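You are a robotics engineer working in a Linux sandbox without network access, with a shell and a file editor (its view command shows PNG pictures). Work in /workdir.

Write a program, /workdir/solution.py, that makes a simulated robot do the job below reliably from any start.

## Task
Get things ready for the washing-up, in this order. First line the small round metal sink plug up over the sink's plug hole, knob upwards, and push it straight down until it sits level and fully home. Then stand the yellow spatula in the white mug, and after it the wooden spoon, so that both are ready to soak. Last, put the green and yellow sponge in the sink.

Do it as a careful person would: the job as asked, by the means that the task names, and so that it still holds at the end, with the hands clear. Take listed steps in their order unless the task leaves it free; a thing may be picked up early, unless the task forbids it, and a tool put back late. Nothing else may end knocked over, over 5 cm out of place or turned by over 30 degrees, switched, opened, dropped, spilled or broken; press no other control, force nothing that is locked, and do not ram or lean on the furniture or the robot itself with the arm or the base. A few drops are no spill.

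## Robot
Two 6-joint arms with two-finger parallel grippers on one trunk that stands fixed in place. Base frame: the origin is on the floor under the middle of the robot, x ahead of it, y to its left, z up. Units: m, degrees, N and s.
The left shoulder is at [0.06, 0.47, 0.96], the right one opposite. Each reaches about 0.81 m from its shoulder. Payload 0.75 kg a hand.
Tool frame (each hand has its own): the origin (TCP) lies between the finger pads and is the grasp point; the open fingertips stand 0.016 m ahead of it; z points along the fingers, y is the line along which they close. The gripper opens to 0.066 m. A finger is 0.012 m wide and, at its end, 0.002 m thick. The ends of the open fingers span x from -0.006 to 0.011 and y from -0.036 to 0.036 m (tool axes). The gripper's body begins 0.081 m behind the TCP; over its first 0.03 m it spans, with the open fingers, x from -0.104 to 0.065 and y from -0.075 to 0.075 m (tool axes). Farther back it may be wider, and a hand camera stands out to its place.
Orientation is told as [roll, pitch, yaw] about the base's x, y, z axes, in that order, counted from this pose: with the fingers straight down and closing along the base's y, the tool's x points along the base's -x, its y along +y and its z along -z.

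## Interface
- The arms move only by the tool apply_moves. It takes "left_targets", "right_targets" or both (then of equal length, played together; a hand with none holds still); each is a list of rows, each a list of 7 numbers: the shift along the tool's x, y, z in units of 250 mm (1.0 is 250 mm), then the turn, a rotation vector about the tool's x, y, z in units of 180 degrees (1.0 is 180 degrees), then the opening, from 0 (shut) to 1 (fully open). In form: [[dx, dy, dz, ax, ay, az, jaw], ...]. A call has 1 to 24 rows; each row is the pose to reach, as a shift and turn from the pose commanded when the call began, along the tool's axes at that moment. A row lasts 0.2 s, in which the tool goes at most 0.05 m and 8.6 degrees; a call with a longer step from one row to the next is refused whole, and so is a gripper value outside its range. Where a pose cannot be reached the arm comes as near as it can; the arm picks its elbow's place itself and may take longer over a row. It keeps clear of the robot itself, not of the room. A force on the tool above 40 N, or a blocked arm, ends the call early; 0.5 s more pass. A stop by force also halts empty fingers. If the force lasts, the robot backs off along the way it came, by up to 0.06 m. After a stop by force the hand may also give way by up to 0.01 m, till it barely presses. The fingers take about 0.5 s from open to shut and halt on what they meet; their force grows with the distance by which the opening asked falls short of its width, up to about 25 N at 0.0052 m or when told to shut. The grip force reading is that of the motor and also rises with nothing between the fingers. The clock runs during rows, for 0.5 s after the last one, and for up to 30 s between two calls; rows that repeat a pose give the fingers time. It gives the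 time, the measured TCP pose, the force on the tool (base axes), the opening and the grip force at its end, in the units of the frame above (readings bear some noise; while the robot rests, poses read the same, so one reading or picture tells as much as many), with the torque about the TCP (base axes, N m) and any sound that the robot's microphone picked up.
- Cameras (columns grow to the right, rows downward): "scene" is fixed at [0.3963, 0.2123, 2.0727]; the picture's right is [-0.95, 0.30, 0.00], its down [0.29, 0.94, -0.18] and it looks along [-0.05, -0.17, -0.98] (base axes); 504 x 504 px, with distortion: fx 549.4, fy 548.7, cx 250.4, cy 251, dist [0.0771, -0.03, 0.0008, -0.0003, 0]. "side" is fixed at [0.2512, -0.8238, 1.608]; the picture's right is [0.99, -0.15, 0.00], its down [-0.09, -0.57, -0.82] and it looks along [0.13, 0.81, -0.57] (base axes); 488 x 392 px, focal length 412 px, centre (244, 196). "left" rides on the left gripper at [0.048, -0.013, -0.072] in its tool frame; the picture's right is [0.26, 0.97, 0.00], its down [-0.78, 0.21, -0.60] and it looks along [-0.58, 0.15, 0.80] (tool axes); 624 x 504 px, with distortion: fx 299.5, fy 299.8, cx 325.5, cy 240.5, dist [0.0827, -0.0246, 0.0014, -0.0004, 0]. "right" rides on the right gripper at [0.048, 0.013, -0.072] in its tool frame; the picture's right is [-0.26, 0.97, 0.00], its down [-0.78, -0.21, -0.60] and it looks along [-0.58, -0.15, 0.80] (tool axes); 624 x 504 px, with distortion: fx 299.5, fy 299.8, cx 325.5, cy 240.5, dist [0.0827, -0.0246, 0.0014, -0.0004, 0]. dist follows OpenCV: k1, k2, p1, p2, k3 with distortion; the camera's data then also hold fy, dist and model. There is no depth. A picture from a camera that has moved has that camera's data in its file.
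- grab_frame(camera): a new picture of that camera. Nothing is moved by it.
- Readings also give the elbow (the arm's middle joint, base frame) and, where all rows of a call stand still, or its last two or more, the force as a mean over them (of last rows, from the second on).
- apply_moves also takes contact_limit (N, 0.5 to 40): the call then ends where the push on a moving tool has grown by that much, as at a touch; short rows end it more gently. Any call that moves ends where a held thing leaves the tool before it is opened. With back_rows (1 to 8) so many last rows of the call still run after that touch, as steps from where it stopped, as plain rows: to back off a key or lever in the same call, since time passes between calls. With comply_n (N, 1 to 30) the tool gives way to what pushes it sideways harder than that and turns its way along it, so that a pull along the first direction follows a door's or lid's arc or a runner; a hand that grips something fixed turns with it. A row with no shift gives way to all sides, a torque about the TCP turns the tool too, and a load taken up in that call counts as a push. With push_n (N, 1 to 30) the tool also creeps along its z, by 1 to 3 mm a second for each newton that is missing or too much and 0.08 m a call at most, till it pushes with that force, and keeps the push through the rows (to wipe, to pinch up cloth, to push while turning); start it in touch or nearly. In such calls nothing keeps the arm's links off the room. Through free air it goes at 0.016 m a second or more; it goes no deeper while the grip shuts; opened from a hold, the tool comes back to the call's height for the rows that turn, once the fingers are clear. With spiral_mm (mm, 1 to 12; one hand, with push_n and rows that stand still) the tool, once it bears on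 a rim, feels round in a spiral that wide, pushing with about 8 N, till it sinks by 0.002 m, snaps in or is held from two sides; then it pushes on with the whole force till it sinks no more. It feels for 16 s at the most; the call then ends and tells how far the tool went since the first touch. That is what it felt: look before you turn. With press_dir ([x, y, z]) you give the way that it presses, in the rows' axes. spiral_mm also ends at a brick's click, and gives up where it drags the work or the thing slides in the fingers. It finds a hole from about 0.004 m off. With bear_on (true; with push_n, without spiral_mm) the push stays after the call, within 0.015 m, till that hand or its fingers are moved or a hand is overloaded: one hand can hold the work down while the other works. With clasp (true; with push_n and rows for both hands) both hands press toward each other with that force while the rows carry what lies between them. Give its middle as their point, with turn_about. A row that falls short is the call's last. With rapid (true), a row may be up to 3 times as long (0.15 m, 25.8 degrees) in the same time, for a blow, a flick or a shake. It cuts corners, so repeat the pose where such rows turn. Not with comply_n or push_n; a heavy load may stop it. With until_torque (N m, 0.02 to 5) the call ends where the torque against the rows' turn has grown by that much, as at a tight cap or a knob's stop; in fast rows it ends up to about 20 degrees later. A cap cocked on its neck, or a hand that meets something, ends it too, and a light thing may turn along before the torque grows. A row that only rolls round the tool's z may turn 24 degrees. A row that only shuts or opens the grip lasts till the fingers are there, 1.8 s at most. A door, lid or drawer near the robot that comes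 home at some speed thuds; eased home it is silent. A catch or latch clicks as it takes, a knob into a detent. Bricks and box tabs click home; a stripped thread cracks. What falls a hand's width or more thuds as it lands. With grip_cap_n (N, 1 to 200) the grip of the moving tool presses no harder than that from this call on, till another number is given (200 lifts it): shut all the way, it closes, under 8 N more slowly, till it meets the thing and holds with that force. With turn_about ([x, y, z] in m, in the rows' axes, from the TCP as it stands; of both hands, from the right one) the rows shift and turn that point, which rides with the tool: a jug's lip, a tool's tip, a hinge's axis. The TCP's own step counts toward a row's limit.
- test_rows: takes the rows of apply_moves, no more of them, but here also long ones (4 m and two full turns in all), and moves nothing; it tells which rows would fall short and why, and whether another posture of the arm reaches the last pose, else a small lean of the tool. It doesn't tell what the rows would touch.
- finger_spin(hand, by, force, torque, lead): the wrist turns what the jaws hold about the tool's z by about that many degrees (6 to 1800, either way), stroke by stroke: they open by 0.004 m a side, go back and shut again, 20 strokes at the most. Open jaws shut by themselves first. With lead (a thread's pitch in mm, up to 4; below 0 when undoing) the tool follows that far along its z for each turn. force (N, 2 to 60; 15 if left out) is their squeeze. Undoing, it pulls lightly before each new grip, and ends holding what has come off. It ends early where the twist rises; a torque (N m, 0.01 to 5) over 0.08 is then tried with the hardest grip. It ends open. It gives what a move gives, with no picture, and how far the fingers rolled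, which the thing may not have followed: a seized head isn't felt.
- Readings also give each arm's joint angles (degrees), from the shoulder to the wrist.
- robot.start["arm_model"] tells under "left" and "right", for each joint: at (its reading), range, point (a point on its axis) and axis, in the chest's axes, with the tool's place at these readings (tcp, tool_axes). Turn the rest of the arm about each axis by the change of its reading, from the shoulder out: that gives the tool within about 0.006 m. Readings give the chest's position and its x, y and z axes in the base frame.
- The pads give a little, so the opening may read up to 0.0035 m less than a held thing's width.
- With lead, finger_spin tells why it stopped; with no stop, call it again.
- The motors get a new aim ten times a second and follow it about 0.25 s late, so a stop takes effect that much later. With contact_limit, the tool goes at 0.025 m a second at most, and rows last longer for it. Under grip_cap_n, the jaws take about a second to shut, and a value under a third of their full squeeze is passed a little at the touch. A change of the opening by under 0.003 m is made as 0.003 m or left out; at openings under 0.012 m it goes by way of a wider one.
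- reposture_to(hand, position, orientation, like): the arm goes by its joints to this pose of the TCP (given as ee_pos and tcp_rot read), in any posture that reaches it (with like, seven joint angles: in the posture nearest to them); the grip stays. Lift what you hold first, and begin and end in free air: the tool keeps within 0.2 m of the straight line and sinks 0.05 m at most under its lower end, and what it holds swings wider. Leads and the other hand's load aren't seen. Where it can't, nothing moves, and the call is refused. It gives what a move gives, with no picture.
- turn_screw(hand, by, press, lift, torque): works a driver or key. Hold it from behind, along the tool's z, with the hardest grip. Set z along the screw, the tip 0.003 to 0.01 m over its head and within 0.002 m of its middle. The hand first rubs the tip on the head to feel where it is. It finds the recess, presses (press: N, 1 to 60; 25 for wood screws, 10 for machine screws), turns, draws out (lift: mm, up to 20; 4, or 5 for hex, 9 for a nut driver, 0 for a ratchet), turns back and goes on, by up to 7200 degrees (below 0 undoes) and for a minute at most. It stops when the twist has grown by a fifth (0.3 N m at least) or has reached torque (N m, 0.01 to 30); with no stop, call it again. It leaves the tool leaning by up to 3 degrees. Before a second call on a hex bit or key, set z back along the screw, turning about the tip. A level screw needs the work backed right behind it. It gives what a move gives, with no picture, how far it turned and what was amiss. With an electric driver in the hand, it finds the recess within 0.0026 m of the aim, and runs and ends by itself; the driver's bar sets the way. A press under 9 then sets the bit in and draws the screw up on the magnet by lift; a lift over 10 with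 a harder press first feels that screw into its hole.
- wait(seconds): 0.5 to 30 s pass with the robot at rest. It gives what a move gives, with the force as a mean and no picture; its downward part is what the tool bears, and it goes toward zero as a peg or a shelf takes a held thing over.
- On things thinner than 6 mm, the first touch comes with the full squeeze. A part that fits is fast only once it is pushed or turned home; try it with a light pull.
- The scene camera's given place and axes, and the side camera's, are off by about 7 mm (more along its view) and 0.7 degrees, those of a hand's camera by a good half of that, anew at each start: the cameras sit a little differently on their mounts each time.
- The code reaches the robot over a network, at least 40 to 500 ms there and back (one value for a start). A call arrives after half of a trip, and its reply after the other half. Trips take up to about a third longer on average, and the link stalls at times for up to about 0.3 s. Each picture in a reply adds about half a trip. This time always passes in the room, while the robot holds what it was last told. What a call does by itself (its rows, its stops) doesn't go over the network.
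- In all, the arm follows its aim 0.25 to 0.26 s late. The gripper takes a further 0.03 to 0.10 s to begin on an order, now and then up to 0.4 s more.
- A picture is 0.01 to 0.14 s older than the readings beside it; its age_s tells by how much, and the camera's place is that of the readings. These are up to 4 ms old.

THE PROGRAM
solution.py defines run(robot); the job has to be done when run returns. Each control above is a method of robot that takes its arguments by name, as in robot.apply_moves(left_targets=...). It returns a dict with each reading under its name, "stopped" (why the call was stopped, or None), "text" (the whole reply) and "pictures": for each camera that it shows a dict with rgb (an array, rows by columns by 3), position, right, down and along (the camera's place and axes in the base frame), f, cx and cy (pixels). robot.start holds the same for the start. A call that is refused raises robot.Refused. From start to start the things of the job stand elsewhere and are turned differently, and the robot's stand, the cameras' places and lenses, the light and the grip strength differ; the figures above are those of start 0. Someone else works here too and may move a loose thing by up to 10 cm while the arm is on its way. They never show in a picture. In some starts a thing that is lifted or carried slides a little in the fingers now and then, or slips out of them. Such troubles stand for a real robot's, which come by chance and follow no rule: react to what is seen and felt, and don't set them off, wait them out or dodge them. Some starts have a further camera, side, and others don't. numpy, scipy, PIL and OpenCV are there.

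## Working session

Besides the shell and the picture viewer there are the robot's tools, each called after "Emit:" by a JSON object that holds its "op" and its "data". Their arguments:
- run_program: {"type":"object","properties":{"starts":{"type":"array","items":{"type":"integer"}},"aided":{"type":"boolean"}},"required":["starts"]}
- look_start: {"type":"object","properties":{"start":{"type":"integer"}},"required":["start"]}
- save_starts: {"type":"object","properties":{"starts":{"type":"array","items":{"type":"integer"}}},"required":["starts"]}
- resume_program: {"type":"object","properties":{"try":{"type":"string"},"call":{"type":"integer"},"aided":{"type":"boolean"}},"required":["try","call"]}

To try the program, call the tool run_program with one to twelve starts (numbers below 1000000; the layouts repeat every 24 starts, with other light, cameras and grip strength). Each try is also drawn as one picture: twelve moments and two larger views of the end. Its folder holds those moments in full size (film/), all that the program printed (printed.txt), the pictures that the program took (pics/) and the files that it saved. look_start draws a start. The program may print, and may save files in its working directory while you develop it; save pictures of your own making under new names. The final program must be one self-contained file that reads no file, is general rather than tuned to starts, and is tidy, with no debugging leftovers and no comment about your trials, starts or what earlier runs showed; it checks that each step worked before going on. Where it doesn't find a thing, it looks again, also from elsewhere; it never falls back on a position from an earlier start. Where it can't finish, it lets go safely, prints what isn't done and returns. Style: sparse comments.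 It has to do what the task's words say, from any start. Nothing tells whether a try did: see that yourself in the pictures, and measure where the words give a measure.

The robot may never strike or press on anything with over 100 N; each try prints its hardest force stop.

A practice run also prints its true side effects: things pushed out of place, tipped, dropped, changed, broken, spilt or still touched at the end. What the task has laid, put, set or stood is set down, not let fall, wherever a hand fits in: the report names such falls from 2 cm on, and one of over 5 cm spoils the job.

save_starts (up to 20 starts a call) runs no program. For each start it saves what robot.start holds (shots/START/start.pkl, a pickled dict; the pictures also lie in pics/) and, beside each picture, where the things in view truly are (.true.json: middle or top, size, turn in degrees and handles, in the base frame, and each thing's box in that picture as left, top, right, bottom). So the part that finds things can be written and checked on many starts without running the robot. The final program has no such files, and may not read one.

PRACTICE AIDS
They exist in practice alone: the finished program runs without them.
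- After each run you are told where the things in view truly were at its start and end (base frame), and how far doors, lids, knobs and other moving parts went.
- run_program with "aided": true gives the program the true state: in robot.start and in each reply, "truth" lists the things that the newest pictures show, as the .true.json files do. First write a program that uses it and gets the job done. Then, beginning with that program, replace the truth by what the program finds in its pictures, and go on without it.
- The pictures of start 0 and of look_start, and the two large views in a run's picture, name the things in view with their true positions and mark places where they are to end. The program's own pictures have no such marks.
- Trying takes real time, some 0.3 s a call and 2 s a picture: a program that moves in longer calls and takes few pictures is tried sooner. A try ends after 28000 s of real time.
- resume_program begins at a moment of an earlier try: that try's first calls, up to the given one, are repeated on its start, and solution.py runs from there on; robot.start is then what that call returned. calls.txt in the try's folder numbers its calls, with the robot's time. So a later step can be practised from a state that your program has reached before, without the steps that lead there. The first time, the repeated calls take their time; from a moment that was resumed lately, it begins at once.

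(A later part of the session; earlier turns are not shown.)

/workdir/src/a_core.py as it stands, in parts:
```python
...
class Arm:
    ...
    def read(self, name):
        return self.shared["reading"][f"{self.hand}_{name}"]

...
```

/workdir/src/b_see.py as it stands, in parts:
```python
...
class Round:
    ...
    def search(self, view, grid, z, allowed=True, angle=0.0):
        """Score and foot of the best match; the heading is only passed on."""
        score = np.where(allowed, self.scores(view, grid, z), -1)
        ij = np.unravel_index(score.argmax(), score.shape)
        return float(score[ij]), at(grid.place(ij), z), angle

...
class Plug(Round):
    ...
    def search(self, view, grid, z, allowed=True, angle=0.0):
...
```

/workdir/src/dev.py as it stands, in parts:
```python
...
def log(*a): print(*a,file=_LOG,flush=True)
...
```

Emit:
{"op": "run_program", "data": {"starts": [60,61,62,63,64,65,66,67,68,69,70,71], "aided": true}}

```text
start 60: the program ran to its end; ended at 365 s after 205 calls; force stops 0; side effects: none; picture: runs/037_start60/film.png
truly, at the start (base frame, m): plug middle [0.323, -0.152, 0.923], turned -105.0 degrees; kitchen sink plug hole top [0.623, -0.211, 0.74], turned -90.0 degrees; spatula middle [0.4, 0.267, 0.913], turned -90.0 degrees; mug middle [0.456, 0.081, 0.957], turned -152.0 degrees; wooden spoon middle [0.321, 0.123, 0.918], turned 83.0 degrees; sponge middle [0.334, -0.281, 0.926]; sink bowl inside top [0.593, -0.211, 0.74], turned -90.0 degrees; kettle lid middle [0.671, 0.264, 1.125], turned to -0.0 degrees (shut 0.0, open 82.0); kettle switch middle [0.573, 0.212, 0.948], turned to 0.0 degrees (shut 0.0, open 14.0)
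truly, at the end (base frame, m): plug middle [0.624, -0.208, 0.753], turned -120.0 degrees; kitchen sink plug hole top [0.623, -0.211, 0.74], turned -90.0 degrees; spatula middle [0.506, 0.084, 1.009], turned -10.0 degrees; mug middle [0.456, 0.081, 0.957], turned -152.0 degrees; wooden spoon middle [0.436, 0.096, 1.065], turned -8.0 degrees; sponge middle [0.503, -0.148, 0.756]; sink bowl inside top [0.593, -0.211, 0.74], turned -90.0 degrees; milk pan middle [0.414, -0.832, 1.007], turned 160.0 degrees
truly, parts that move: kettle lid turns from 0 (shut) to 82 (open) degrees: -0 at the start, -0 to -0 on the way, -0 at the end; kettle switch turns from 0 (shut) to 14 (open) degrees: 0 at the start, 0 to 0 on the way, 0 at the end; top kitchen unit drawer slides from 0 (shut) to 475 (open) mm: 0 at the start, 0 to 0 on the way, 0 at the end; tap spout turns from 0 (shut) to 60 (open) degrees: 0 at the start, 0 to 0 on the way, 0 at the end; second kitchen unit drawer slides from 0 (shut) to 475 (open) mm: 0 at the start, 0 to 0 on the way, 0 at the end; kitchen unit sink cupboard door turns from 0 (shut) to 94 (open) degrees: 0 at the start, 0 to 0 on the way, 0 at the end; third kitchen unit drawer slides from 0 (shut) to 475 (open) mm: 0 at the start, 0 to 0 on the way, 0 at the end; wall cupboard light button slides from 0 (shut) to 2 (open) mm: -0 at the start, -0 to -0 on the way, -0 at the end
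Stopped: there is no room to take hold of the sponge
Not done: sponge in the sink

start 61: the program ran to its end; ended at 257 s after 140 calls; force stops 0; side effects: wooden spoon on the floor; picture: runs/037_start61/film.png
truly, at the start (base frame, m): plug middle [0.365, -0.081, 0.923], turned 166.0 degrees; kitchen sink plug hole top [0.673, -0.211, 0.74], turned -90.0 degrees; spatula middle [0.427, 0.357, 0.913], turned -173.0 degrees; mug middle [0.55, 0.208, 0.957], turned 90.0 degrees; wooden spoon middle [0.44, 0.146, 0.918], turned 79.0 degrees; sponge middle [0.386, -0.278, 0.927]; sink bowl inside top [0.643, -0.211, 0.74], turned -90.0 degrees
truly, at the end (base frame, m): plug middle [0.671, -0.209, 0.753], turned 134.0 degrees; kitchen sink plug hole top [0.673, -0.211, 0.74], turned -90.0 degrees; spatula middle [0.579, 0.182, 1.003], turned -16.0 degrees; mug middle [0.55, 0.208, 0.957], turned 90.0 degrees; wooden spoon middle [0.31, 0.106, 0.028], turned -123.0 degrees; sponge middle [0.386, -0.278, 0.927]; sink bowl inside top [0.643, -0.211, 0.74], turned -90.0 degrees; milk pan middle [0.464, -0.832, 1.007], turned 160.0 degrees
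truly, parts that move: kettle switch turns from 0 (shut) to 14 (open) degrees: 0 at the start, 0 to 0 on the way, 0 at the end; top kitchen unit drawer slides from 0 (shut) to 475 (open) mm: 0 at the start, 0 to 0 on the way, 0 at the end; tap spout turns from 0 (shut) to 60 (open) degrees: 0 at the start, 0 to 0 on the way, 0 at the end; tap lever turns from 0 (shut) to 40 (open) degrees: 0 at the start, 0 to 0 on the way, 0 at the end; second kitchen unit drawer slides from 0 (shut) to 475 (open) mm: 0 at the start, 0 to 0 on the way, 0 at the end; kitchen unit sink cupboard door turns from 0 (shut) to 94 (open) degrees: 0 at the start, 0 to 0 on the way, 0 at the end; kettle lid turns from 0 (shut) to 82 (open) degrees: -0 at the start, -0 to -0 on the way, -0 at the end
Stopped: the spoon is not to be seen
Not done: wooden spoon in the mug, sponge in the sink

start 62: the program ran to its end; ended at 295 s after 168 calls; force stops 0; side effects: none; picture: runs/037_start62/film.png
truly, at the start (base frame, m): plug middle [0.327, -0.166, 0.923], turned -47.0 degrees; kitchen sink plug hole top [0.623, -0.261, 0.74], turned -90.0 degrees; spatula middle [0.453, 0.285, 0.913], turned 46.0 degrees; mug middle [0.468, 0.041, 0.957], turned -7.0 degrees; wooden spoon middle [0.33, 0.1, 0.918], turned -90.0 degrees; sponge middle [0.31, -0.296, 0.926]; sink bowl inside top [0.593, -0.261, 0.74], turned -90.0 degrees
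truly, at the end (base frame, m): plug middle [0.622, -0.261, 0.753], turned -75.0 degrees; kitchen sink plug hole top [0.623, -0.261, 0.74], turned -90.0 degrees; spatula middle [0.481, 0.028, 1.01], turned -25.0 degrees; mug middle [0.468, 0.041, 0.957], turned -7.0 degrees; wooden spoon middle [0.413, 0.057, 1.064], turned -19.0 degrees; sponge middle [0.522, -0.195, 0.756]; sink bowl inside top [0.593, -0.261, 0.74], turned -90.0 degrees
truly, parts that move: kettle switch turns from 0 (shut) to 14 (open) degrees: 0 at the start, 0 to 0 on the way, 0 at the end; top kitchen unit drawer slides from 0 (shut) to 475 (open) mm: 0 at the start, 0 to 0 on the way, 0 at the end; kettle lid turns from 0 (shut) to 82 (open) degrees: -0 at the start, -0 to -0 on the way, -0 at the end; tap spout turns from 0 (shut) to 60 (open) degrees: 0 at the start, 0 to 0 on the way, 0 at the end; tap lever turns from 0 (shut) to 40 (open) degrees: 0 at the start, 0 to 0 on the way, 0 at the end; second kitchen unit drawer slides from 0 (shut) to 475 (open) mm: 0 at the start, 0 to 0 on the way, 0 at the end; kitchen unit sink cupboard door turns from 0 (shut) to 94 (open) degrees: 0 at the start, 0 to 0 on the way, 0 at the end
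All done.

start 63: the program ran to its end; ended at 254 s after 159 calls; force stops 0; side effects: none; picture: runs/037_start63/film.png
truly, at the start (base frame, m): plug middle [0.261, -0.098, 0.923], turned -93.0 degrees; kitchen sink plug hole top [0.573, -0.211, 0.74], turned -90.0 degrees; spatula middle [0.433, 0.278, 0.913], turned -55.0 degrees; mug middle [0.414, 0.08, 0.957], turned 169.0 degrees; wooden spoon middle [0.28, 0.15, 0.918], turned -90.0 degrees; sponge middle [0.267, -0.205, 0.926]; sink bowl inside top [0.543, -0.211, 0.74], turned -90.0 degrees; kettle lid middle [0.621, 0.264, 1.125], turned to -0.0 degrees (shut 0.0, open 82.0); tap spout middle [0.7, -0.211, 1.182], turned to 0.0 degrees (shut 0.0, open 60.0); kettle switch middle [0.523, 0.212, 0.948], turned to 0.0 degrees (shut 0.0, open 14.0); kettle middle [0.62, 0.236, 1.024], turned -90.0 degrees
truly, at the end (base frame, m): plug middle [0.572, -0.21, 0.753], turned -124.0 degrees; kitchen sink plug hole top [0.573, -0.211, 0.74], turned -90.0 degrees; spatula middle [0.467, 0.074, 1.013], turned -5.0 degrees; mug middle [0.414, 0.08, 0.957], turned 169.0 degrees; wooden spoon middle [0.385, 0.084, 1.061], turned -11.0 degrees; sponge middle [0.491, -0.144, 0.756]; sink bowl inside top [0.543, -0.211, 0.74], turned -90.0 degrees; milk pan middle [0.364, -0.832, 1.007], turned 160.0 degrees
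truly, parts that move: kettle lid turns from 0 (shut) to 82 (open) degrees: -0 at the start, -0 to -0 on the way, -0 at the end; tap spout turns from 0 (shut) to 60 (open) degrees: 0 at the start, 0 to 0 on the way, 0 at the end; kettle switch turns from 0 (shut) to 14 (open) degrees: 0 at the start, 0 to 0 on the way, 0 at the end; top kitchen unit drawer slides from 0 (shut) to 475 (open) mm: 0 at the start, 0 to 0 on the way, 0 at the end; tap lever turns from 0 (shut) to 40 (open) degrees: 0 at the start, 0 to 0 on the way, 0 at the end; second kitchen unit drawer slides from 0 (shut) to 475 (open) mm: 0 at the start, 0 to 0 on the way, 0 at the end; kitchen unit sink cupboard door turns from 0 (shut) to 94 (open) degrees: 0 at the start, 0 to 0 on the way, 0 at the end
All done.

start 64: the program ran to its end; ended at 397 s after 201 calls; force stops 0; side effects: none; picture: runs/037_start64/film.png
truly, at the start (base frame, m): plug middle [0.321, -0.029, 0.923], turned 117.0 degrees; kitchen sink plug hole top [0.623, -0.11, 0.74], turned -90.0 degrees; spatula middle [0.421, 0.286, 0.913], turned 87.0 degrees; mug middle [0.52, 0.254, 0.957], turned 82.0 degrees; wooden spoon middle [0.301, 0.234, 0.918], turned -89.0 degrees; sponge middle [0.326, -0.227, 0.926]; sink bowl inside top [0.593, -0.11, 0.74], turned -90.0 degrees; milk pan middle [0.414, -0.732, 1.007], turned 160.0 degrees; kettle switch middle [0.573, 0.313, 0.948], turned to 0.0 degrees (shut 0.0, open 14.0); kettle lid middle [0.671, 0.365, 1.125], turned to -0.0 degrees (shut 0.0, open 82.0); kettle middle [0.67, 0.337, 1.024], turned -90.0 degrees
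truly, at the end (base frame, m): plug middle [0.625, -0.112, 0.753], turned 97.0 degrees; kitchen sink plug hole top [0.623, -0.11, 0.74], turned -90.0 degrees; spatula middle [0.553, 0.232, 1.012], turned -8.0 degrees; mug middle [0.52, 0.254, 0.957], turned 82.0 degrees; wooden spoon middle [0.472, 0.236, 1.062], turned 0.0 degrees; sponge middle [0.5, -0.067, 0.756]; sink bowl inside top [0.593, -0.11, 0.74], turned -90.0 degrees; milk pan middle [0.414, -0.732, 1.007], turned 160.0 degrees; kettle switch middle [0.573, 0.313, 0.948], turned to 0.0 degrees (shut 0.0, open 14.0)
truly, parts that move: kettle switch turns from 0 (shut) to 14 (open) degrees: 0 at the start, 0 to 0 on the way, 0 at the end; kettle lid turns from 0 (shut) to 82 (open) degrees: -0 at the start, -0 to -0 on the way, -0 at the end; top kitchen unit drawer slides from 0 (shut) to 475 (open) mm: 0 at the start, 0 to 0 on the way, 0 at the end; tap spout turns from 0 (shut) to 60 (open) degrees: 0 at the start, 0 to 0 on the way, 0 at the end; tap lever turns from 0 (shut) to 40 (open) degrees: 0 at the start, 0 to 0 on the way, 0 at the end; second kitchen unit drawer slides from 0 (shut) to 475 (open) mm: 0 at the start, 0 to 0 on the way, 0 at the end; kitchen unit sink cupboard door turns from 0 (shut) to 94 (open) degrees: 0 at the start, 0 to 0 on the way, 0 at the end; wall cupboard light button slides from 0 (shut) to 2 (open) mm: -0 at the start, -0 to -0 on the way, -0 at the end
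All done.

start 65: the program ran to its end; ended at 292 s after 193 calls; force stops 0; side effects: none; picture: runs/037_start65/film.png
truly, at the start (base frame, m): plug middle [0.266, -0.176, 0.923], turned 42.0 degrees; kitchen sink plug hole top [0.573, -0.26, 0.74], turned -90.0 degrees; spatula middle [0.372, 0.242, 0.913], turned 89.0 degrees; mug middle [0.407, 0.042, 0.957], turned 3.0 degrees; wooden spoon middle [0.28, 0.1, 0.918], turned -90.0 degrees; sponge middle [0.265, -0.34, 0.926]; sink bowl inside top [0.543, -0.26, 0.74], turned -90.0 degrees; kettle lid middle [0.621, 0.215, 1.125], turned to -0.0 degrees (shut 0.0, open 82.0); tap spout middle [0.7, -0.26, 1.182], turned to 0.0 degrees (shut 0.0, open 60.0); kettle switch middle [0.523, 0.163, 0.948], turned to 0.0 degrees (shut 0.0, open 14.0)
truly, at the end (base frame, m): plug middle [0.572, -0.261, 0.753], turned 13.0 degrees; kitchen sink plug hole top [0.573, -0.26, 0.74], turned -90.0 degrees; spatula middle [0.419, 0.022, 1.012], turned -33.0 degrees; mug middle [0.407, 0.042, 0.957], turned 3.0 degrees; wooden spoon middle [0.348, 0.063, 1.062], turned -29.0 degrees; sponge middle [0.474, -0.196, 0.756]; sink bowl inside top [0.543, -0.26, 0.74], turned -90.0 degrees
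truly, parts that move: kettle lid turns from 0 (shut) to 82 (open) degrees: -0 at the start, -0 to -0 on the way, -0 at the end; tap spout turns from 0 (shut) to 60 (open) degrees: 0 at the start, 0 to 0 on the way, 0 at the end; kettle switch turns from 0 (shut) to 14 (open) degrees: 0 at the start, 0 to 0 on the way, 0 at the end; top kitchen unit drawer slides from 0 (shut) to 475 (open) mm: 0 at the start, 0 to 0 on the way, 0 at the end; tap lever turns from 0 (shut) to 40 (open) degrees: 0 at the start, 0 to 0 on the way, 0 at the end; second kitchen unit drawer slides from 0 (shut) to 475 (open) mm: 0 at the start, 0 to 0 on the way, 0 at the end; kitchen unit sink cupboard door turns from 0 (shut) to 94 (open) degrees: 0 at the start, 0 to 0 on the way, 0 at the end
All done.

start 66: the program ran to its end; ended at 280 s after 166 calls; force stops 0; side effects: none; picture: runs/037_start66/film.png
truly, at the start (base frame, m): plug middle [0.312, -0.144, 0.923], turned -120.0 degrees; kitchen sink plug hole top [0.623, -0.21, 0.74], turned -90.0 degrees; spatula middle [0.4, 0.268, 0.913], turned -90.0 degrees; mug middle [0.501, 0.289, 0.957], turned -70.0 degrees; wooden spoon middle [0.33, 0.15, 0.918], turned -90.0 degrees; sponge middle [0.314, -0.279, 0.926]; sink bowl inside top [0.593, -0.21, 0.74], turned -90.0 degrees; kettle switch middle [0.573, 0.213, 0.948], turned to 0.0 degrees (shut 0.0, open 14.0); kettle lid middle [0.671, 0.265, 1.125], turned to -0.0 degrees (shut 0.0, open 82.0)
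truly, at the end (base frame, m): plug middle [0.625, -0.21, 0.753], turned -149.0 degrees; kitchen sink plug hole top [0.623, -0.21, 0.74], turned -90.0 degrees; spatula middle [0.529, 0.309, 1.012], turned 5.0 degrees; mug middle [0.501, 0.289, 0.957], turned -70.0 degrees; wooden spoon middle [0.449, 0.306, 1.062], turned -1.0 degrees; sponge middle [0.521, -0.145, 0.756]; sink bowl inside top [0.593, -0.21, 0.74], turned -90.0 degrees; milk pan middle [0.414, -0.832, 1.007], turned 160.0 degrees
truly, parts that move: kettle switch turns from 0 (shut) to 14 (open) degrees: 0 at the start, 0 to 0 on the way, 0 at the end; kettle lid turns from 0 (shut) to 82 (open) degrees: -0 at the start, -0 to -0 on the way, -0 at the end; top kitchen unit drawer slides from 0 (shut) to 475 (open) mm: 0 at the start, 0 to 0 on the way, 0 at the end; tap spout turns from 0 (shut) to 60 (open) degrees: 0 at the start, 0 to 0 on the way, 0 at the end; tap lever turns from 0 (shut) to 40 (open) degrees: 0 at the start, 0 to 0 on the way, 0 at the end; second kitchen unit drawer slides from 0 (shut) to 475 (open) mm: 0 at the start, 0 to 0 on the way, 0 at the end; kitchen unit sink cupboard door turns from 0 (shut) to 94 (open) degrees: 0 at the start, 0 to 0 on the way, 0 at the end; wall cupboard light button slides from 0 (shut) to 2 (open) mm: -0 at the start, -0 to -0 on the way, -0 at the end
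All done.

start 67: the program ran to its end; ended at 283 s after 179 calls; force stops 0; side effects: none; picture: runs/037_start67/film.png
truly, at the start (base frame, m): plug middle [0.391, -0.117, 0.925], turned -180.0 degrees; kitchen sink plug hole top [0.673, -0.16, 0.74], turned -90.0 degrees; spatula middle [0.45, 0.318, 0.913], turned -90.0 degrees; mug middle [0.546, 0.303, 0.957], turned -173.0 degrees; wooden spoon middle [0.383, 0.145, 0.918], turned -93.0 degrees; sponge middle [0.379, -0.307, 0.93]; sink bowl inside top [0.643, -0.16, 0.74], turned -90.0 degrees; milk pan middle [0.464, -0.782, 1.007], turned 160.0 degrees; kettle switch middle [0.623, 0.263, 0.948], turned to 0.0 degrees (shut 0.0, open 14.0)
truly, at the end (base frame, m): plug middle [0.674, -0.161, 0.753], turned 161.0 degrees; kitchen sink plug hole top [0.673, -0.16, 0.74], turned -90.0 degrees; spatula middle [0.598, 0.309, 1.01], turned 7.0 degrees; mug middle [0.546, 0.303, 0.957], turned -173.0 degrees; wooden spoon middle [0.525, 0.302, 1.064], turned 8.0 degrees; sponge middle [0.593, -0.072, 0.756]; sink bowl inside top [0.643, -0.16, 0.74], turned -90.0 degrees; milk pan middle [0.464, -0.782, 1.007], turned 160.0 degrees
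truly, parts that move: kettle switch turns from 0 (shut) to 14 (open) degrees: 0 at the start, 0 to 0 on the way, 0 at the end; top kitchen unit drawer slides from 0 (shut) to 475 (open) mm: 0 at the start, 0 to 0 on the way, 0 at the end; tap spout turns from 0 (shut) to 60 (open) degrees: 0 at the start, 0 to 0 on the way, 0 at the end; tap lever turns from 0 (shut) to 40 (open) degrees: 0 at the start, 0 to 0 on the way, 0 at the end; second kitchen unit drawer slides from 0 (shut) to 475 (open) mm: 0 at the start, 0 to 0 on the way, 0 at the end; kitchen unit sink cupboard door turns from 0 (shut) to 94 (open) degrees: 0 at the start, 0 to 0 on the way, 0 at the end; kettle lid turns from 0 (shut) to 82 (open) degrees: -0 at the start, -0 to -0 on the way, -0 at the end; third kitchen unit drawer slides from 0 (shut) to 475 (open) mm: 0 at the start, 0 to 0 on the way, 0 at the end
All done.

start 68: the program ran to its end; ended at 280 s after 170 calls; force stops 0; side effects: none; picture: runs/037_start68/film.png
truly, at the start (base frame, m): plug middle [0.27, -0.064, 0.923], turned 3.0 degrees; kitchen sink plug hole top [0.573, -0.16, 0.74], turned -90.0 degrees; spatula middle [0.389, 0.42, 0.913], turned -175.0 degrees; mug middle [0.469, 0.097, 0.957], turned -64.0 degrees; wooden spoon middle [0.333, 0.177, 0.919], turned 84.0 degrees; sponge middle [0.273, -0.241, 0.926]; sink bowl inside top [0.543, -0.16, 0.74], turned -90.0 degrees; milk pan middle [0.364, -0.782, 1.007], turned 160.0 degrees; kettle switch middle [0.523, 0.263, 0.948], turned to 0.0 degrees (shut 0.0, open 14.0); kettle lid middle [0.621, 0.315, 1.125], turned to -0.0 degrees (shut 0.0, open 82.0); kettle middle [0.62, 0.287, 1.024], turned -90.0 degrees
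truly, at the end (base frame, m): plug middle [0.573, -0.159, 0.753], turned -30.0 degrees; kitchen sink plug hole top [0.573, -0.16, 0.74], turned -90.0 degrees; spatula middle [0.494, 0.102, 1.014], turned -19.0 degrees; mug middle [0.469, 0.097, 0.957], turned -64.0 degrees; wooden spoon middle [0.413, 0.125, 1.059], turned -15.0 degrees; sponge middle [0.468, -0.096, 0.756]; sink bowl inside top [0.543, -0.16, 0.74], turned -90.0 degrees; milk pan middle [0.364, -0.782, 1.007], turned 160.0 degrees; kettle switch middle [0.523, 0.263, 0.948], turned to 0.0 degrees (shut 0.0, open 14.0); kettle lid middle [0.621, 0.315, 1.125], turned to -0.0 degrees (shut 0.0, open 82.0)
truly, parts that move: kettle switch turns from 0 (shut) to 14 (open) degrees: 0 at the start, 0 to 0 on the way, 0 at the end; kettle lid turns from 0 (shut) to 82 (open) degrees: -0 at the start, -0 to -0 on the way, -0 at the end; top kitchen unit drawer slides from 0 (shut) to 475 (open) mm: 0 at the start, 0 to 0 on the way, 0 at the end; tap spout turns from 0 (shut) to 60 (open) degrees: 0 at the start, 0 to 0 on the way, 0 at the end; tap lever turns from 0 (shut) to 40 (open) degrees: 0 at the start, 0 to 0 on the way, 0 at the end; second kitchen unit drawer slides from 0 (shut) to 475 (open) mm: 0 at the start, 0 to 0 on the way, 0 at the end; kitchen unit sink cupboard door turns from 0 (shut) to 94 (open) degrees: 0 at the start, 0 to 0 on the way, 0 at the end
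All done.

start 69: the program ran to its end; ended at 293 s after 163 calls; force stops 0; side effects: none; picture: runs/037_start69/film.png
truly, at the start (base frame, m): plug middle [0.287, -0.16, 0.925], turned 168.0 degrees; kitchen sink plug hole top [0.573, -0.26, 0.74], turned -90.0 degrees; spatula middle [0.35, 0.218, 0.913], turned -90.0 degrees; mug middle [0.459, 0.116, 0.957], turned 74.0 degrees; wooden spoon middle [0.272, 0.137, 0.918], turned -88.0 degrees; sponge middle [0.273, -0.359, 0.926]; sink bowl inside top [0.543, -0.26, 0.74], turned -90.0 degrees; kettle lid middle [0.621, 0.215, 1.125], turned to -0.0 degrees (shut 0.0, open 82.0); tap spout middle [0.7, -0.26, 1.182], turned to 0.0 degrees (shut 0.0, open 60.0)
truly, at the end (base frame, m): plug middle [0.577, -0.26, 0.753], turned 139.0 degrees; kitchen sink plug hole top [0.573, -0.26, 0.74], turned -90.0 degrees; spatula middle [0.486, 0.089, 1.008], turned -18.0 degrees; mug middle [0.459, 0.115, 0.957], turned 73.0 degrees; wooden spoon middle [0.471, 0.05, 1.043], turned 117.0 degrees; sponge middle [0.471, -0.193, 0.756]; sink bowl inside top [0.543, -0.26, 0.74], turned -90.0 degrees; milk pan middle [0.364, -0.882, 1.007], turned 160.0 degrees
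truly, parts that move: kettle lid turns from 0 (shut) to 82 (open) degrees: -0 at the start, -0 to -0 on the way, -0 at the end; tap spout turns from 0 (shut) to 60 (open) degrees: 0 at the start, 0 to 0 on the way, 0 at the end; kettle switch turns from 0 (shut) to 14 (open) degrees: 0 at the start, 0 to 0 on the way, 0 at the end; top kitchen unit drawer slides from 0 (shut) to 475 (open) mm: 0 at the start, 0 to 0 on the way, 0 at the end; tap lever turns from 0 (shut) to 40 (open) degrees: 0 at the start, 0 to 0 on the way, 0 at the end; second kitchen unit drawer slides from 0 (shut) to 475 (open) mm: 0 at the start, 0 to 0 on the way, 0 at the end; kitchen unit sink cupboard door turns from 0 (shut) to 94 (open) degrees: 0 at the start, 0 to 0 on the way, 0 at the end; wall cupboard light button slides from 0 (shut) to 2 (open) mm: -0 at the start, -0 to -0 on the way, -0 at the end
All done.

start 70: the program ran to its end; ended at 281 s after 164 calls; force stops 0; side effects: none; picture: runs/037_start70/film.png
truly, at the start (base frame, m): plug middle [0.262, -0.099, 0.923], turned 17.0 degrees; kitchen sink plug hole top [0.573, -0.21, 0.74], turned -90.0 degrees; spatula middle [0.423, 0.251, 0.913], turned 42.0 degrees; mug middle [0.417, 0.07, 0.957], turned 107.0 degrees; wooden spoon middle [0.258, 0.153, 0.918], turned -91.0 degrees; sponge middle [0.268, -0.259, 0.927]; sink bowl inside top [0.543, -0.21, 0.74], turned -90.0 degrees; kettle lid middle [0.621, 0.265, 1.125], turned to -0.0 degrees (shut 0.0, open 82.0); tap spout middle [0.7, -0.21, 1.182], turned to 0.0 degrees (shut 0.0, open 60.0); kettle switch middle [0.523, 0.213, 0.948], turned to 0.0 degrees (shut 0.0, open 14.0); kettle middle [0.62, 0.237, 1.024], turned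 -90.0 degrees
truly, at the end (base frame, m): plug middle [0.573, -0.21, 0.753], turned -13.0 degrees; kitchen sink plug hole top [0.573, -0.21, 0.74], turned -90.0 degrees; spatula middle [0.454, 0.038, 1.015], turned -26.0 degrees; mug middle [0.417, 0.07, 0.957], turned 107.0 degrees; wooden spoon middle [0.376, 0.072, 1.059], turned -22.0 degrees; sponge middle [0.471, -0.146, 0.756]; sink bowl inside top [0.543, -0.21, 0.74], turned -90.0 degrees; milk pan middle [0.364, -0.832, 1.007], turned 160.0 degrees
truly, parts that move: kettle lid turns from 0 (shut) to 82 (open) degrees: -0 at the start, -0 to -0 on the way, -0 at the end; tap spout turns from 0 (shut) to 60 (open) degrees: 0 at the start, 0 to 0 on the way, 0 at the end; kettle switch turns from 0 (shut) to 14 (open) degrees: 0 at the start, 0 to 0 on the way, 0 at the end; top kitchen unit drawer slides from 0 (shut) to 475 (open) mm: 0 at the start, 0 to 0 on the way, 0 at the end; tap lever turns from 0 (shut) to 40 (open) degrees: 0 at the start, 0 to 0 on the way, 0 at the end; second kitchen unit drawer slides from 0 (shut) to 475 (open) mm: 0 at the start, 0 to 0 on the way, 0 at the end; kitchen unit sink cupboard door turns from 0 (shut) to 94 (open) degrees: 0 at the start, 0 to 0 on the way, 0 at the end; third kitchen unit drawer slides from 0 (shut) to 475 (open) mm: 0 at the start, 0 to 0 on the way, 0 at the end
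All done.

start 71: the program ran to its end; ended at 288 s after 165 calls; force stops 0; side effects: none; picture: runs/037_start71/film.png
truly, at the start (base frame, m): plug middle [0.323, -0.215, 0.923], turned 25.0 degrees; kitchen sink plug hole top [0.623, -0.21, 0.74], turned -90.0 degrees; spatula middle [0.37, 0.27, 0.913], turned -99.0 degrees; mug middle [0.48, 0.318, 0.957], turned 66.0 degrees; wooden spoon middle [0.406, 0.078, 0.918], turned 176.0 degrees; sponge middle [0.33, -0.396, 0.926]; sink bowl inside top [0.593, -0.21, 0.74], turned -90.0 degrees; kettle lid middle [0.671, 0.265, 1.125], turned to -0.0 degrees (shut 0.0, open 82.0); kettle switch middle [0.573, 0.213, 0.948], turned to 0.0 degrees (shut 0.0, open 14.0)
truly, at the end (base frame, m): plug middle [0.623, -0.211, 0.753], turned 6.0 degrees; kitchen sink plug hole top [0.623, -0.21, 0.74], turned -90.0 degrees; spatula middle [0.508, 0.304, 1.013], turned 2.0 degrees; mug middle [0.48, 0.319, 0.957], turned 67.0 degrees; wooden spoon middle [0.426, 0.305, 1.061], turned -3.0 degrees; sponge middle [0.506, -0.145, 0.756]; sink bowl inside top [0.593, -0.21, 0.74], turned -90.0 degrees; milk pan middle [0.414, -0.832, 1.007], turned 160.0 degrees
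truly, parts that move: kettle lid turns from 0 (shut) to 82 (open) degrees: -0 at the start, -0 to -0 on the way, -0 at the end; kettle switch turns from 0 (shut) to 14 (open) degrees: 0 at the start, 0 to 0 on the way, 0 at the end; top kitchen unit drawer slides from 0 (shut) to 475 (open) mm: 0 at the start, 0 to 0 on the way, 0 at the end; tap spout turns from 0 (shut) to 60 (open) degrees: 0 at the start, 0 to 0 on the way, 0 at the end; tap lever turns from 0 (shut) to 40 (open) degrees: 0 at the start, 0 to 0 on the way, 0 at the end; second kitchen unit drawer slides from 0 (shut) to 475 (open) mm: 0 at the start, 0 to 0 on the way, 0 at the end; kitchen unit sink cupboard door turns from 0 (shut) to 94 (open) degrees: 0 at the start, 0 to 0 on the way, 0 at the end; wall cupboard light button slides from 0 (shut) to 2 (open) mm: -0 at the start, -0 to -0 on the way, -0 at the end
All done.
```

```bash
cd /workdir && echo 60; grep -n -E "STOP|  (pick|seat|insert|stands|choose) |TRUE sponge" runs/037_start60/log.txt | cut -c1-130; tail -32 runs/037_start60/log.txt | cut -c1-150; echo; echo 61; grep -n "choose spoon" runs/037_start61/log.txt; awk '/choose spoon/{f=1} f' runs/037_start61/log.txt | grep -v -E "search|refine|\| " | cut -c1-160 | head -40
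```

```text
60
8:      TRUE sponge (0.334, -0.281, 0.926) None None
54:   choose plug cost 0.0 p [-0.0001 -0.0002  0.0314] tilt 18 yaw 50 open 0.056
71:  STOP right 54.0 stopped in row 6 (right hand): the held thing left the tool; the commanded pose is now the measured one
73:   pick => FAILED
84:   choose plug cost 0.0 p [-0.0001 -0.0002  0.0314] tilt 18 yaw 50 open 0.056
101:   pick => True
126:   seat => True
151:   choose spatula cost 0.6 p [-0.0391  0.      0.0177] tilt 16 yaw 0 open 0.036
167:   pick => FAILED
182:   choose spatula cost 2.2 p [-0.0346  0.      0.016 ] tilt 0 yaw 0 open 0.036
199:   pick => True
227:   insert => True
233:   stands => True
249:   choose spoon cost 1.4 p [-0.0194  0.      0.019 ] tilt 8 yaw 0 open 0.036
266:   pick => True
303:   insert => True
310:   stands => True
328:   choose sponge cost -3.1 p [-0.0316  0.0166  0.0242] tilt 20 yaw -45 open 0.066
361:   pick => True
368:      TRUE sponge (0.503, -0.148, 0.756) None None
   search sponge 0.00 [0.6216 0.1949 0.91  ] -3
   spot => FAILED
   route right margin 0.000
    mv r 342.7 n 17 to [ 0.238  -0.519   1.1218] err [-2.   1.   1.8] 0.8 q [-13 -32 107   0 105 -10] F [9 0 7] w 0.0656 
  view 58 scene
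   search sponge 0.00 [0.6216 0.1949 0.91  ] -3
   search sponge 0.00 [0.6216 0.1949 0.91  ] -3
   search sponge 0.00 [0.6216 0.1949 0.91  ] -3
   spot => FAILED
   search sponge 0.14 [ 0.3417 -0.6756  0.91  ] 150
   search sponge 0.33 [0.5337 0.0594 0.91  ] 153
   search sponge 0.56 [0.5337 0.0594 0.91  ] 164
   search sponge 0.58 [ 0.5037 -0.1566  0.74  ] 156
   search sponge 0.00 [ 0.4287 -0.3636  0.74  ] -3
   search sponge 0.59 [ 0.5037 -0.1446  0.74  ] 158
   spot => FAILED
   route right margin 0.000
    mv r 353.8 n 17 to [ 0.3313 -0.0426  1.1263] err [ 2.2 -2.7  1.9] 0.4 q [58 25 41  2 98  3] F [-11 -20 -12] w 0.0656 
  view 59 right t 355.0  fixed True tcp [ 0.3311 -0.0422  1.126 ] innov [-0.2  0.4 -0.3] [-0.  0. -0.]
   search sponge 0.29 [ 0.3957 -0.1356  0.91  ] 160
   search sponge 0.49 [0.8277 0.2574 0.91  ] 13
   search sponge 0.76 [0.7617 0.2094 0.91  ] 22
   search sponge 0.62 [ 0.5067 -0.1566  0.74  ] 157
   search sponge 0.14 [ 0.6927 -0.2466  0.74  ] 7
   search sponge 0.75 [ 0.4947 -0.1446  0.74  ] 148
   refine sponge [0.7617 0.2094 0.91  ] 22 fits 0.00 seen 1.00
   refine sponge [0.7682 0.2046 0.91  ] 27 fits 0.36 seen 1.00
   refine sponge [0.7624 0.2104 0.91  ] 19 fits 0.38 seen 1.00
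   spot => True
   route right margin 0.000
    mv r 364.8 n 17 to [ 0.2385 -0.5199  1.1207] err [-1.5  0.2  0.7] 0.5 q [-14 -32 107   1 104 -11] F [ 9 -1  6] w 0.0656 
cpu 55.499453095

61
194:   choose spoon cost 0.6 p [-0.0216  0.      0.0197] tilt 16 yaw 0 open 0.036
   choose spoon cost 0.6 p [-0.0216  0.      0.0197] tilt 16 yaw 0 open 0.036
   grip left (0.036,) -> 0.0359 force 0.1
   route left margin 0.000
    mv l 187.8 n 34 to [0.4331 0.1253 1.0012] err [-1.3 -0.1 -0.4] 0.7 q [ -48   43   37   14  110 -122] F [-21  23 -10] w 0.0359 
  view 30 left t 189.1  fixed True tcp [0.4336 0.1254 1.0013] innov [0.5 0.1 0.1] [-0.  0.  0.]
   confirm => True
    mv l 191.7 n 2 to [0.4354 0.1328 0.9637] err [ 0.3  1.  -2. ] 0.5 q [ -47   40   49   14  101 -124] F [ 21 -23   5] w 0.0359 
  view 31 left t 192.9  fixed False tcp [0.4354 0.133  0.9638] innov [0.  0.1 0.1] [-0.  0.  0.]
   confirm => True
    mv l 194.9 n 1 to [0.4344 0.1325 0.9411] err [-0.7  0.  -0.6] 0.5 q [ -47   40   53   14   96 -125] F [ 20 -23   3] w 0.0359 
    mv l 196.4 n 1 to [0.4356 0.1332 0.93  ] err [0.5 0.7 1.3] 0.2 q [ -47   40   55   14   94 -125] F [-1  0  4] w 0.0359 
   grip left (0,) -> 0.0101 force 33.0
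    mv l 200.9 n 3 to [0.4377 0.1333 0.9717] err [ 0.9 -0.9 -1.8] 0.1 q [ -47   40   47   14  102 -123] F [-17  18  -8] w 0.0101 
   pick => True
      TRUE wooden spoon (0.442, 0.145, 0.961) 79.0 3
  view 32 scene
   spot => True
   route left margin 0.000
  STOP left 204.7 stopped in row 7 (left hand): the held thing left the tool; the commanded pose is now the measured one
    mv l 204.7 n 71 to [0.3932 0.1957 1.105 ] err [-134.     2.8 -100.8] 137.0 q [ -48   20   56   19  109 -101] F [-4  6 -6] w 0.0 stopped in row 7 (left hand)
   insert => FAILED
   route left margin 0.000
    mv l 208.7 n 33 to [0.2383 0.5176 1.1208] err [-1.6 -2.3  0.8] 0.4 q [ 12 -31 107   1 104  14] F [ 9 -1  9] w 0.0 
      TRUE wooden spoon (0.31, 0.106, 0.028) -123.0 157
  view 33 scene
   spot => True
   route right margin 0.000
    mv r 215.7 n 19 to [ 0.4924 -0.0012  1.1631] err [ 2.3 -1.5 -1.9] 0.9 q [ 62  34  47 -66  63 -47] F [-12 -20  -8] w 0.0659 
  view 34 right t 216.9  fixed True tcp [ 0.4932 -0.0002  1.1633] innov [0.8 1.  0.2] [0.  0.1 0. ]
  view 35 scene
   in_mug spoon 0.24 tip [-4. 24.  8.] lean 28 toward -121
   stands => FAILED
   route right margin 0.000
    mv r 223.2 n 19 to [ 0.2393 -0.5186  1.12  ] err [-0.7  1.4 -0. ] 0.7 q [-15 -32 108   0 103 -16] F [ 9 -2  6] w 0.0659 
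  view 36 scene
  view 37 scene
   spot => FAILED
   route left margin 0.000
    mv l 230.4 n 14 to [0.3543 0.19   1.125 ] err [0.8 1.1 0.6] 0.5 q [-44   1  78   0  87   1] F [-10  10  -9] w 0.0659 
  view 38 left t 231.7  fixed True tcp [0.3545 0.1903 1.1253] innov [0.2 0.3 0.2] [-0.1 -0.1 -0.1]
```

View /workdir/runs/037_start61/film.png

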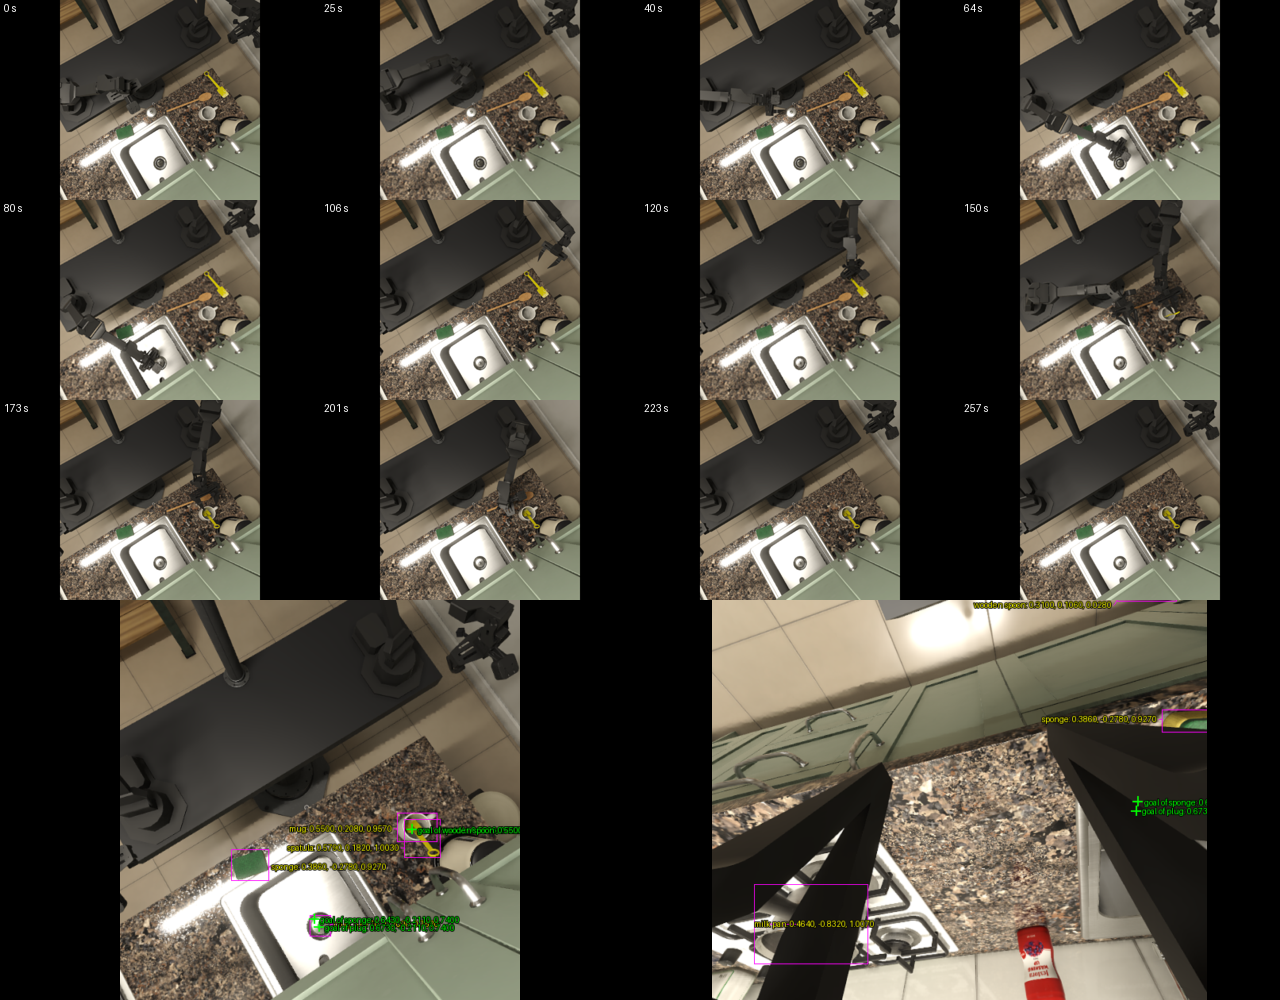

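```bash
cd /workdir && cat > y1.py <<'EOF'
import re,glob,numpy as np
for f in sorted(glob.glob('runs/0[2-9]*/log.txt')):
    L=open(f).read().split('\n'); hole=None; cur=None
    for i,l in enumerate(L):
        m=re.search(r'TRUE kitchen sink plug hole \(([^)]*)\)',l)
        if m: hole=np.array(eval(m.group(1)))
        m=re.search(r'choose (\w+)',l)
        if m: cur=m.group(1)
        if 'STOP' in l and 'left the tool' in l and hole is not None:
            mv=[x for x in L[i:i+3] if ' mv ' in x]
            if not mv: continue
            p=np.array([float(x) for x in re.search(r'to \[([^\]]*)\]',mv[0]).group(1).split()])
            nm={'spoon':'wooden spoon'}.get(cur,cur)
            t=[x for x in L[i:i+40] if 'TRUE '+nm+' (' in x]
            e=np.array(eval(re.search(r'\(([^)]*)\)',t[0]).group(1))) if t else np.zeros(3)
            print(f[5:-8].ljust(12),cur.ljust(8),'edge %.3f h %.3f'%(p[0]-hole[0]+0.35,p[2]-0.91),'-> moved',np.round(e[:2]-p[:2],3),'z %.3f'%e[2],t[0].split(')')[1] if t else '')
EOF
python3 y1.py; cat vw2.py | head -30
```

```text
025_start19  spoon    edge 0.063 h 0.215 -> moved [0.014 0.039] z 0.918  -96.0 0
025_start19  sponge   edge 0.118 h 0.153 -> moved [-0.053  0.021] z 0.929  None None
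025_start19  sponge   edge 0.082 h 0.153 -> moved [ 0.033 -0.063] z 0.931  None None
025_start19  sponge   edge 0.129 h 0.169 -> moved [-0.064  0.008] z 0.929  None None
025_start19  sponge   edge 0.108 h 0.163 -> moved [0.012 0.063] z 0.930  None None
025_start19  sponge   edge 0.130 h 0.166 -> moved [-0.072 -0.012] z 0.930  None None
025_start19  sponge   edge 0.114 h 0.151 -> moved [-0.027  0.012] z 0.930  None None
025_start4   spatula  edge 0.187 h 0.061 -> moved [-0.025  0.024] z 0.913  -64.0 0
025_start4   spatula  edge 0.123 h 0.194 -> moved [ 0.01  -0.011] z 0.913  -61.0 0
025_start6   spoon    edge 0.159 h 0.216 -> moved [-0.019 -0.019] z 0.918  -93.0 1
025_start6   spoon    edge 0.131 h 0.137 -> moved [-0.008 -0.012] z 0.918  -78.0 13
029_start13  sponge   edge 0.256 h 0.040 -> moved [-0.133 -0.074] z 0.930  None None
029_start19  plug     edge 0.067 h 0.074 -> moved [-0.002  0.008] z 0.925  -167.0 3
029_start19  spatula  edge 0.080 h 0.150 -> moved [0.035 0.027] z 0.913  -90.0 0
030_start0   plug     edge 0.311 h -0.088 -> moved [ 0.018 -0.015] z 0.753  -8.0 0
030_start17  plug     edge 0.220 h 0.059 -> moved [ 0.116 -0.016] z 0.753  -70.0 0
030_start21  spatula  edge 0.116 h 0.124 -> moved [-0.019 -0.005] z 0.913  -86.0 0
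030_start21  spoon    edge 0.047 h 0.062 -> moved [-0.011 -0.01 ] z 0.918  -87.0 0
032_start17  spoon    edge 0.072 h 0.094 -> moved [-0.006 -0.012] z 0.918  -93.0 13
033_start43  plug     edge 0.290 h -0.090 -> moved [0.013 0.001] z 0.753  169.0 0
033_start44  spoon    edge 0.121 h 0.066 -> moved [-0.022  0.008] z 0.918  76.0 0
033_start47  plug     edge 0.287 h -0.067 -> moved [-0.018 -0.006] z 0.753  -13.0 0
036_start50  spoon    edge 0.083 h 0.138 -> moved [-0.013 -0.003] z 0.918  -92.0 13
036_start53  plug     edge 0.051 h 0.072 -> moved [0.006 0.001] z 0.923  120.0 0
036_start58  plug     edge 0.141 h 0.072 -> moved [-0.054  0.015] z 0.926  -98.0 4
037_start60  plug     edge 0.050 h 0.075 -> moved [0.002 0.01 ] z 0.923  -97.0 0
037_start61  spoon    edge 0.070 h 0.195 -> moved [-0.083 -0.09 ] z 0.028  -123.0 157
from vw import *
import vw
exec(open('src/b_see.py').read())
def overlay(v,P,size=400,pad=1.25,col=(255,0,255)):
    uv=v.project(P); c=(uv.max(0)+uv.min(0))/2; h=(uv.max(0)-uv.min(0)).max()/2*pad; k=size/2/h
    im=cv2.warpAffine(v.rgb,np.array([[k,0,size/2-c[0]*k],[0,k,size/2-c[1]*k]]),(size,size),flags=cv2.INTER_CUBIC)
    for u in (uv-c)*k+size/2: cv2.circle(im,(int(round(u[0])),int(round(u[1]))),1,col,-1)
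    return im
def pts(K,p,a,v): return circles(p,K.rings)[0] if isinstance(K,Round) else K.outline(p+K.height*UP,rz(a),v)[0]
```

```bash
cd /workdir && cat off.py; cat x16.py | head -50; cat vw.py; cat sub.py
```

```text
import sys,pickle,json,types,os
import numpy as np
np.set_printoptions(precision=4,suppress=True,linewidth=220)
exec(''.join(open(f'src/{f}.py').read() for f in ('a_core','b_see','c_room','d_job','e_steps') if os.path.exists(f'src/{f}.py')))
L=pickle.load(open('lay.pkl','rb'))
class Fake:
    def __init__(s,st): s.start=st
def setq(W,arm,q):
    r=W.shared['reading']; r[arm.hand+'_joint angles']=list(np.insert(np.degrees(q*arm.sign),2,0)); r[arm.hand+'_ee_pos']=arm.chain(q)[0]
def world(s,cls=None):
    st=dict(pickle.load(open(f'shots/{s}/start.pkl','rb'))); W=(cls or Work)(Fake(st)); W.room=Room(L[s]['hole'])
    for th in (MUG,SPONGE,SPATULA,SPOON,PLUG): W.note(th,*L[s][th.name])
    for a in (W.left,W.right): setq(W,a,a.solve(np.array([0.24,0.52*a.side,1.12]),aim(0)))
    return W
from off import *
for s in range(24):
    W=world(s,Job); arm=W.right; arm.fixes=[1]; arm.error=lambda q:np.zeros(6); W.shared['reading']['right_width']=0.056
    g=W.choose(arm,PLUG,W.knob_grasps(arm)); m=[]
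    def travel(arm,p,R,tol=None):
        path,margin=W.route(arm,p,R); m.append('%.0f(%d,%.2f)'%(margin*1000,len(path),max(arm.pose(q)[0][2] for q in path))); setq(W,arm,arm.solve(p,R))
    W.travel=travel; W.approach(arm,PLUG,g,0.14)
    p,R=g.pose(*W.places[PLUG]); setq(W,arm,arm.solve(p+0.045*UP,R)); W.room.loose.pop(PLUG); arm.thing,arm.held,arm.jaw=PLUG,g.held,0; W.shared['reading']['right_width']=0.02
    hole=W.room.hole; ahead=heading(bearing(hole-arm.shoulder)); R=W.seat_axes(arm,g.held[1])
    for foot in (at(hole+[-0.14,0.03,0],TOP+0.03),hole+0.05*UP+0.085*R[:,1]-0.03*ahead): travel(arm,foot-R@arm.held[0],R)
    print(s,'tilt %.0f'%np.degrees(np.arccos(-g.R[2,2])),'cost %.1f'%g.cost,*m,'clear %.0f'%(1000*W.gauge(arm)(arm.q)))
import sys,pickle,glob; sys.path.insert(0,'src')
from a_core import *
np.set_printoptions(precision=4,suppress=True,linewidth=200)
def load(f,cls=View):
    d=pickle.load(open(f,'rb')); v=cls.__new__(cls); v.__dict__.update(d)
    if v.rgb.ndim<3: v.rgb=cv2.imdecode(v.rgb,1); v.free=np.unpackbits(v.free)[:v.h*v.w].reshape(v.h,v.w)
    v.free=v.free.astype(np.float32); v.grey=blur(v.rgb.mean(2),0.7); return v
def views(run,cls=View): return [load(f,cls) for f in sorted(glob.glob(f'runs/{run}/view_*.pkl'))]
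def sheet(ims,cols,out='v/a.png',scale=1,labels=None):
    ims=[cv2.resize(i,None,fx=scale,fy=scale,interpolation=cv2.INTER_AREA if scale<1 else cv2.INTER_CUBIC) if scale!=1 else i for i in ims]
    h=max(i.shape[0] for i in ims); w=max(i.shape[1] for i in ims); rows=(len(ims)+cols-1)//cols
    M=np.zeros((rows*h,cols*w,3),np.uint8)
    for k,i in enumerate(ims):
        r,c=divmod(k,cols); M[r*h:r*h+i.shape[0],c*w:c*w+i.shape[1]]=i
        if labels is not None: cv2.putText(M,str(labels[k]),(c*w+3,r*h+14),0,0.5,(0,255,255),1)
    cv2.imwrite(out,M[...,::-1])
def ortho(v,o,ex,ey,xr,yr,res,g=0.01,gam=1.0):
    xs=np.arange(xr[0],xr[1],res); ys=np.arange(yr[0],yr[1],res); X,Y=np.meshgrid(xs,ys)
    P=np.array(o)+X[...,None]*np.array(ex)+Y[...,None]*np.array(ey)
    im=cv2.remap(v.rgb,v.project(P).astype(np.float32),None,cv2.INTER_CUBIC); im=((im/255)**gam*255).astype(np.uint8); o2=im.copy()
    for k in range(int(np.ceil(xr[0]/g)),int(xr[1]/g)+1):
        c=int(round((k*g-xr[0])/res)); cv2.line(o2,(c,0),(c,len(ys)),(0,0,255) if k else (255,0,0)); 
        if k%2==0: cv2.putText(im,str(round(k*g*1000)),(c+1,10),0,0.35,(255,0,255))
    for k in range(int(np.ceil(yr[0]/g)),int(yr[1]/g)+1):
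        c=int(round((k*g-yr[0])/res)); cv2.line(o2,(0,c),(len(xs),c),(0,0,255) if k else (255,0,0))
        if k%2==0: cv2.putText(im,str(round(k*g*1000)),(0,c-1),0,0.35,(255,0,255))
    return cv2.addWeighted(im,0.75,o2,0.25,0)
import json
def shot(s,cam='scene',cls=View):
    st=pickle.load(open(f'shots/{s}/start.pkl','rb')); v=cls(st['pictures'][cam]); T={}
    for c in ('side','left','right','scene'):
        try: T.update({t['name']:t for t in json.load(open(f'shots/{s}/pics/000_{c}.true.json'))['things']})
        except FileNotFoundError: pass
    return v,T
def pos(t): return np.array(t.get('centre',t.get('top')))
def sub(f,a,b):
    f='src/'+f+'.py'; s=open(f).read(); assert s.count(a)==1,(f,a,s.count(a)); open(f,'w').write(s.replace(a,b))
def cut(f,a,z,b):
    f='src/'+f+'.py'; s=open(f).read(); assert s.count(a)==1,(f,a,s.count(a)); i=s.index(a); j=s.index(z,i+1); open(f,'w').write(s[:i]+b+s[j:])
```

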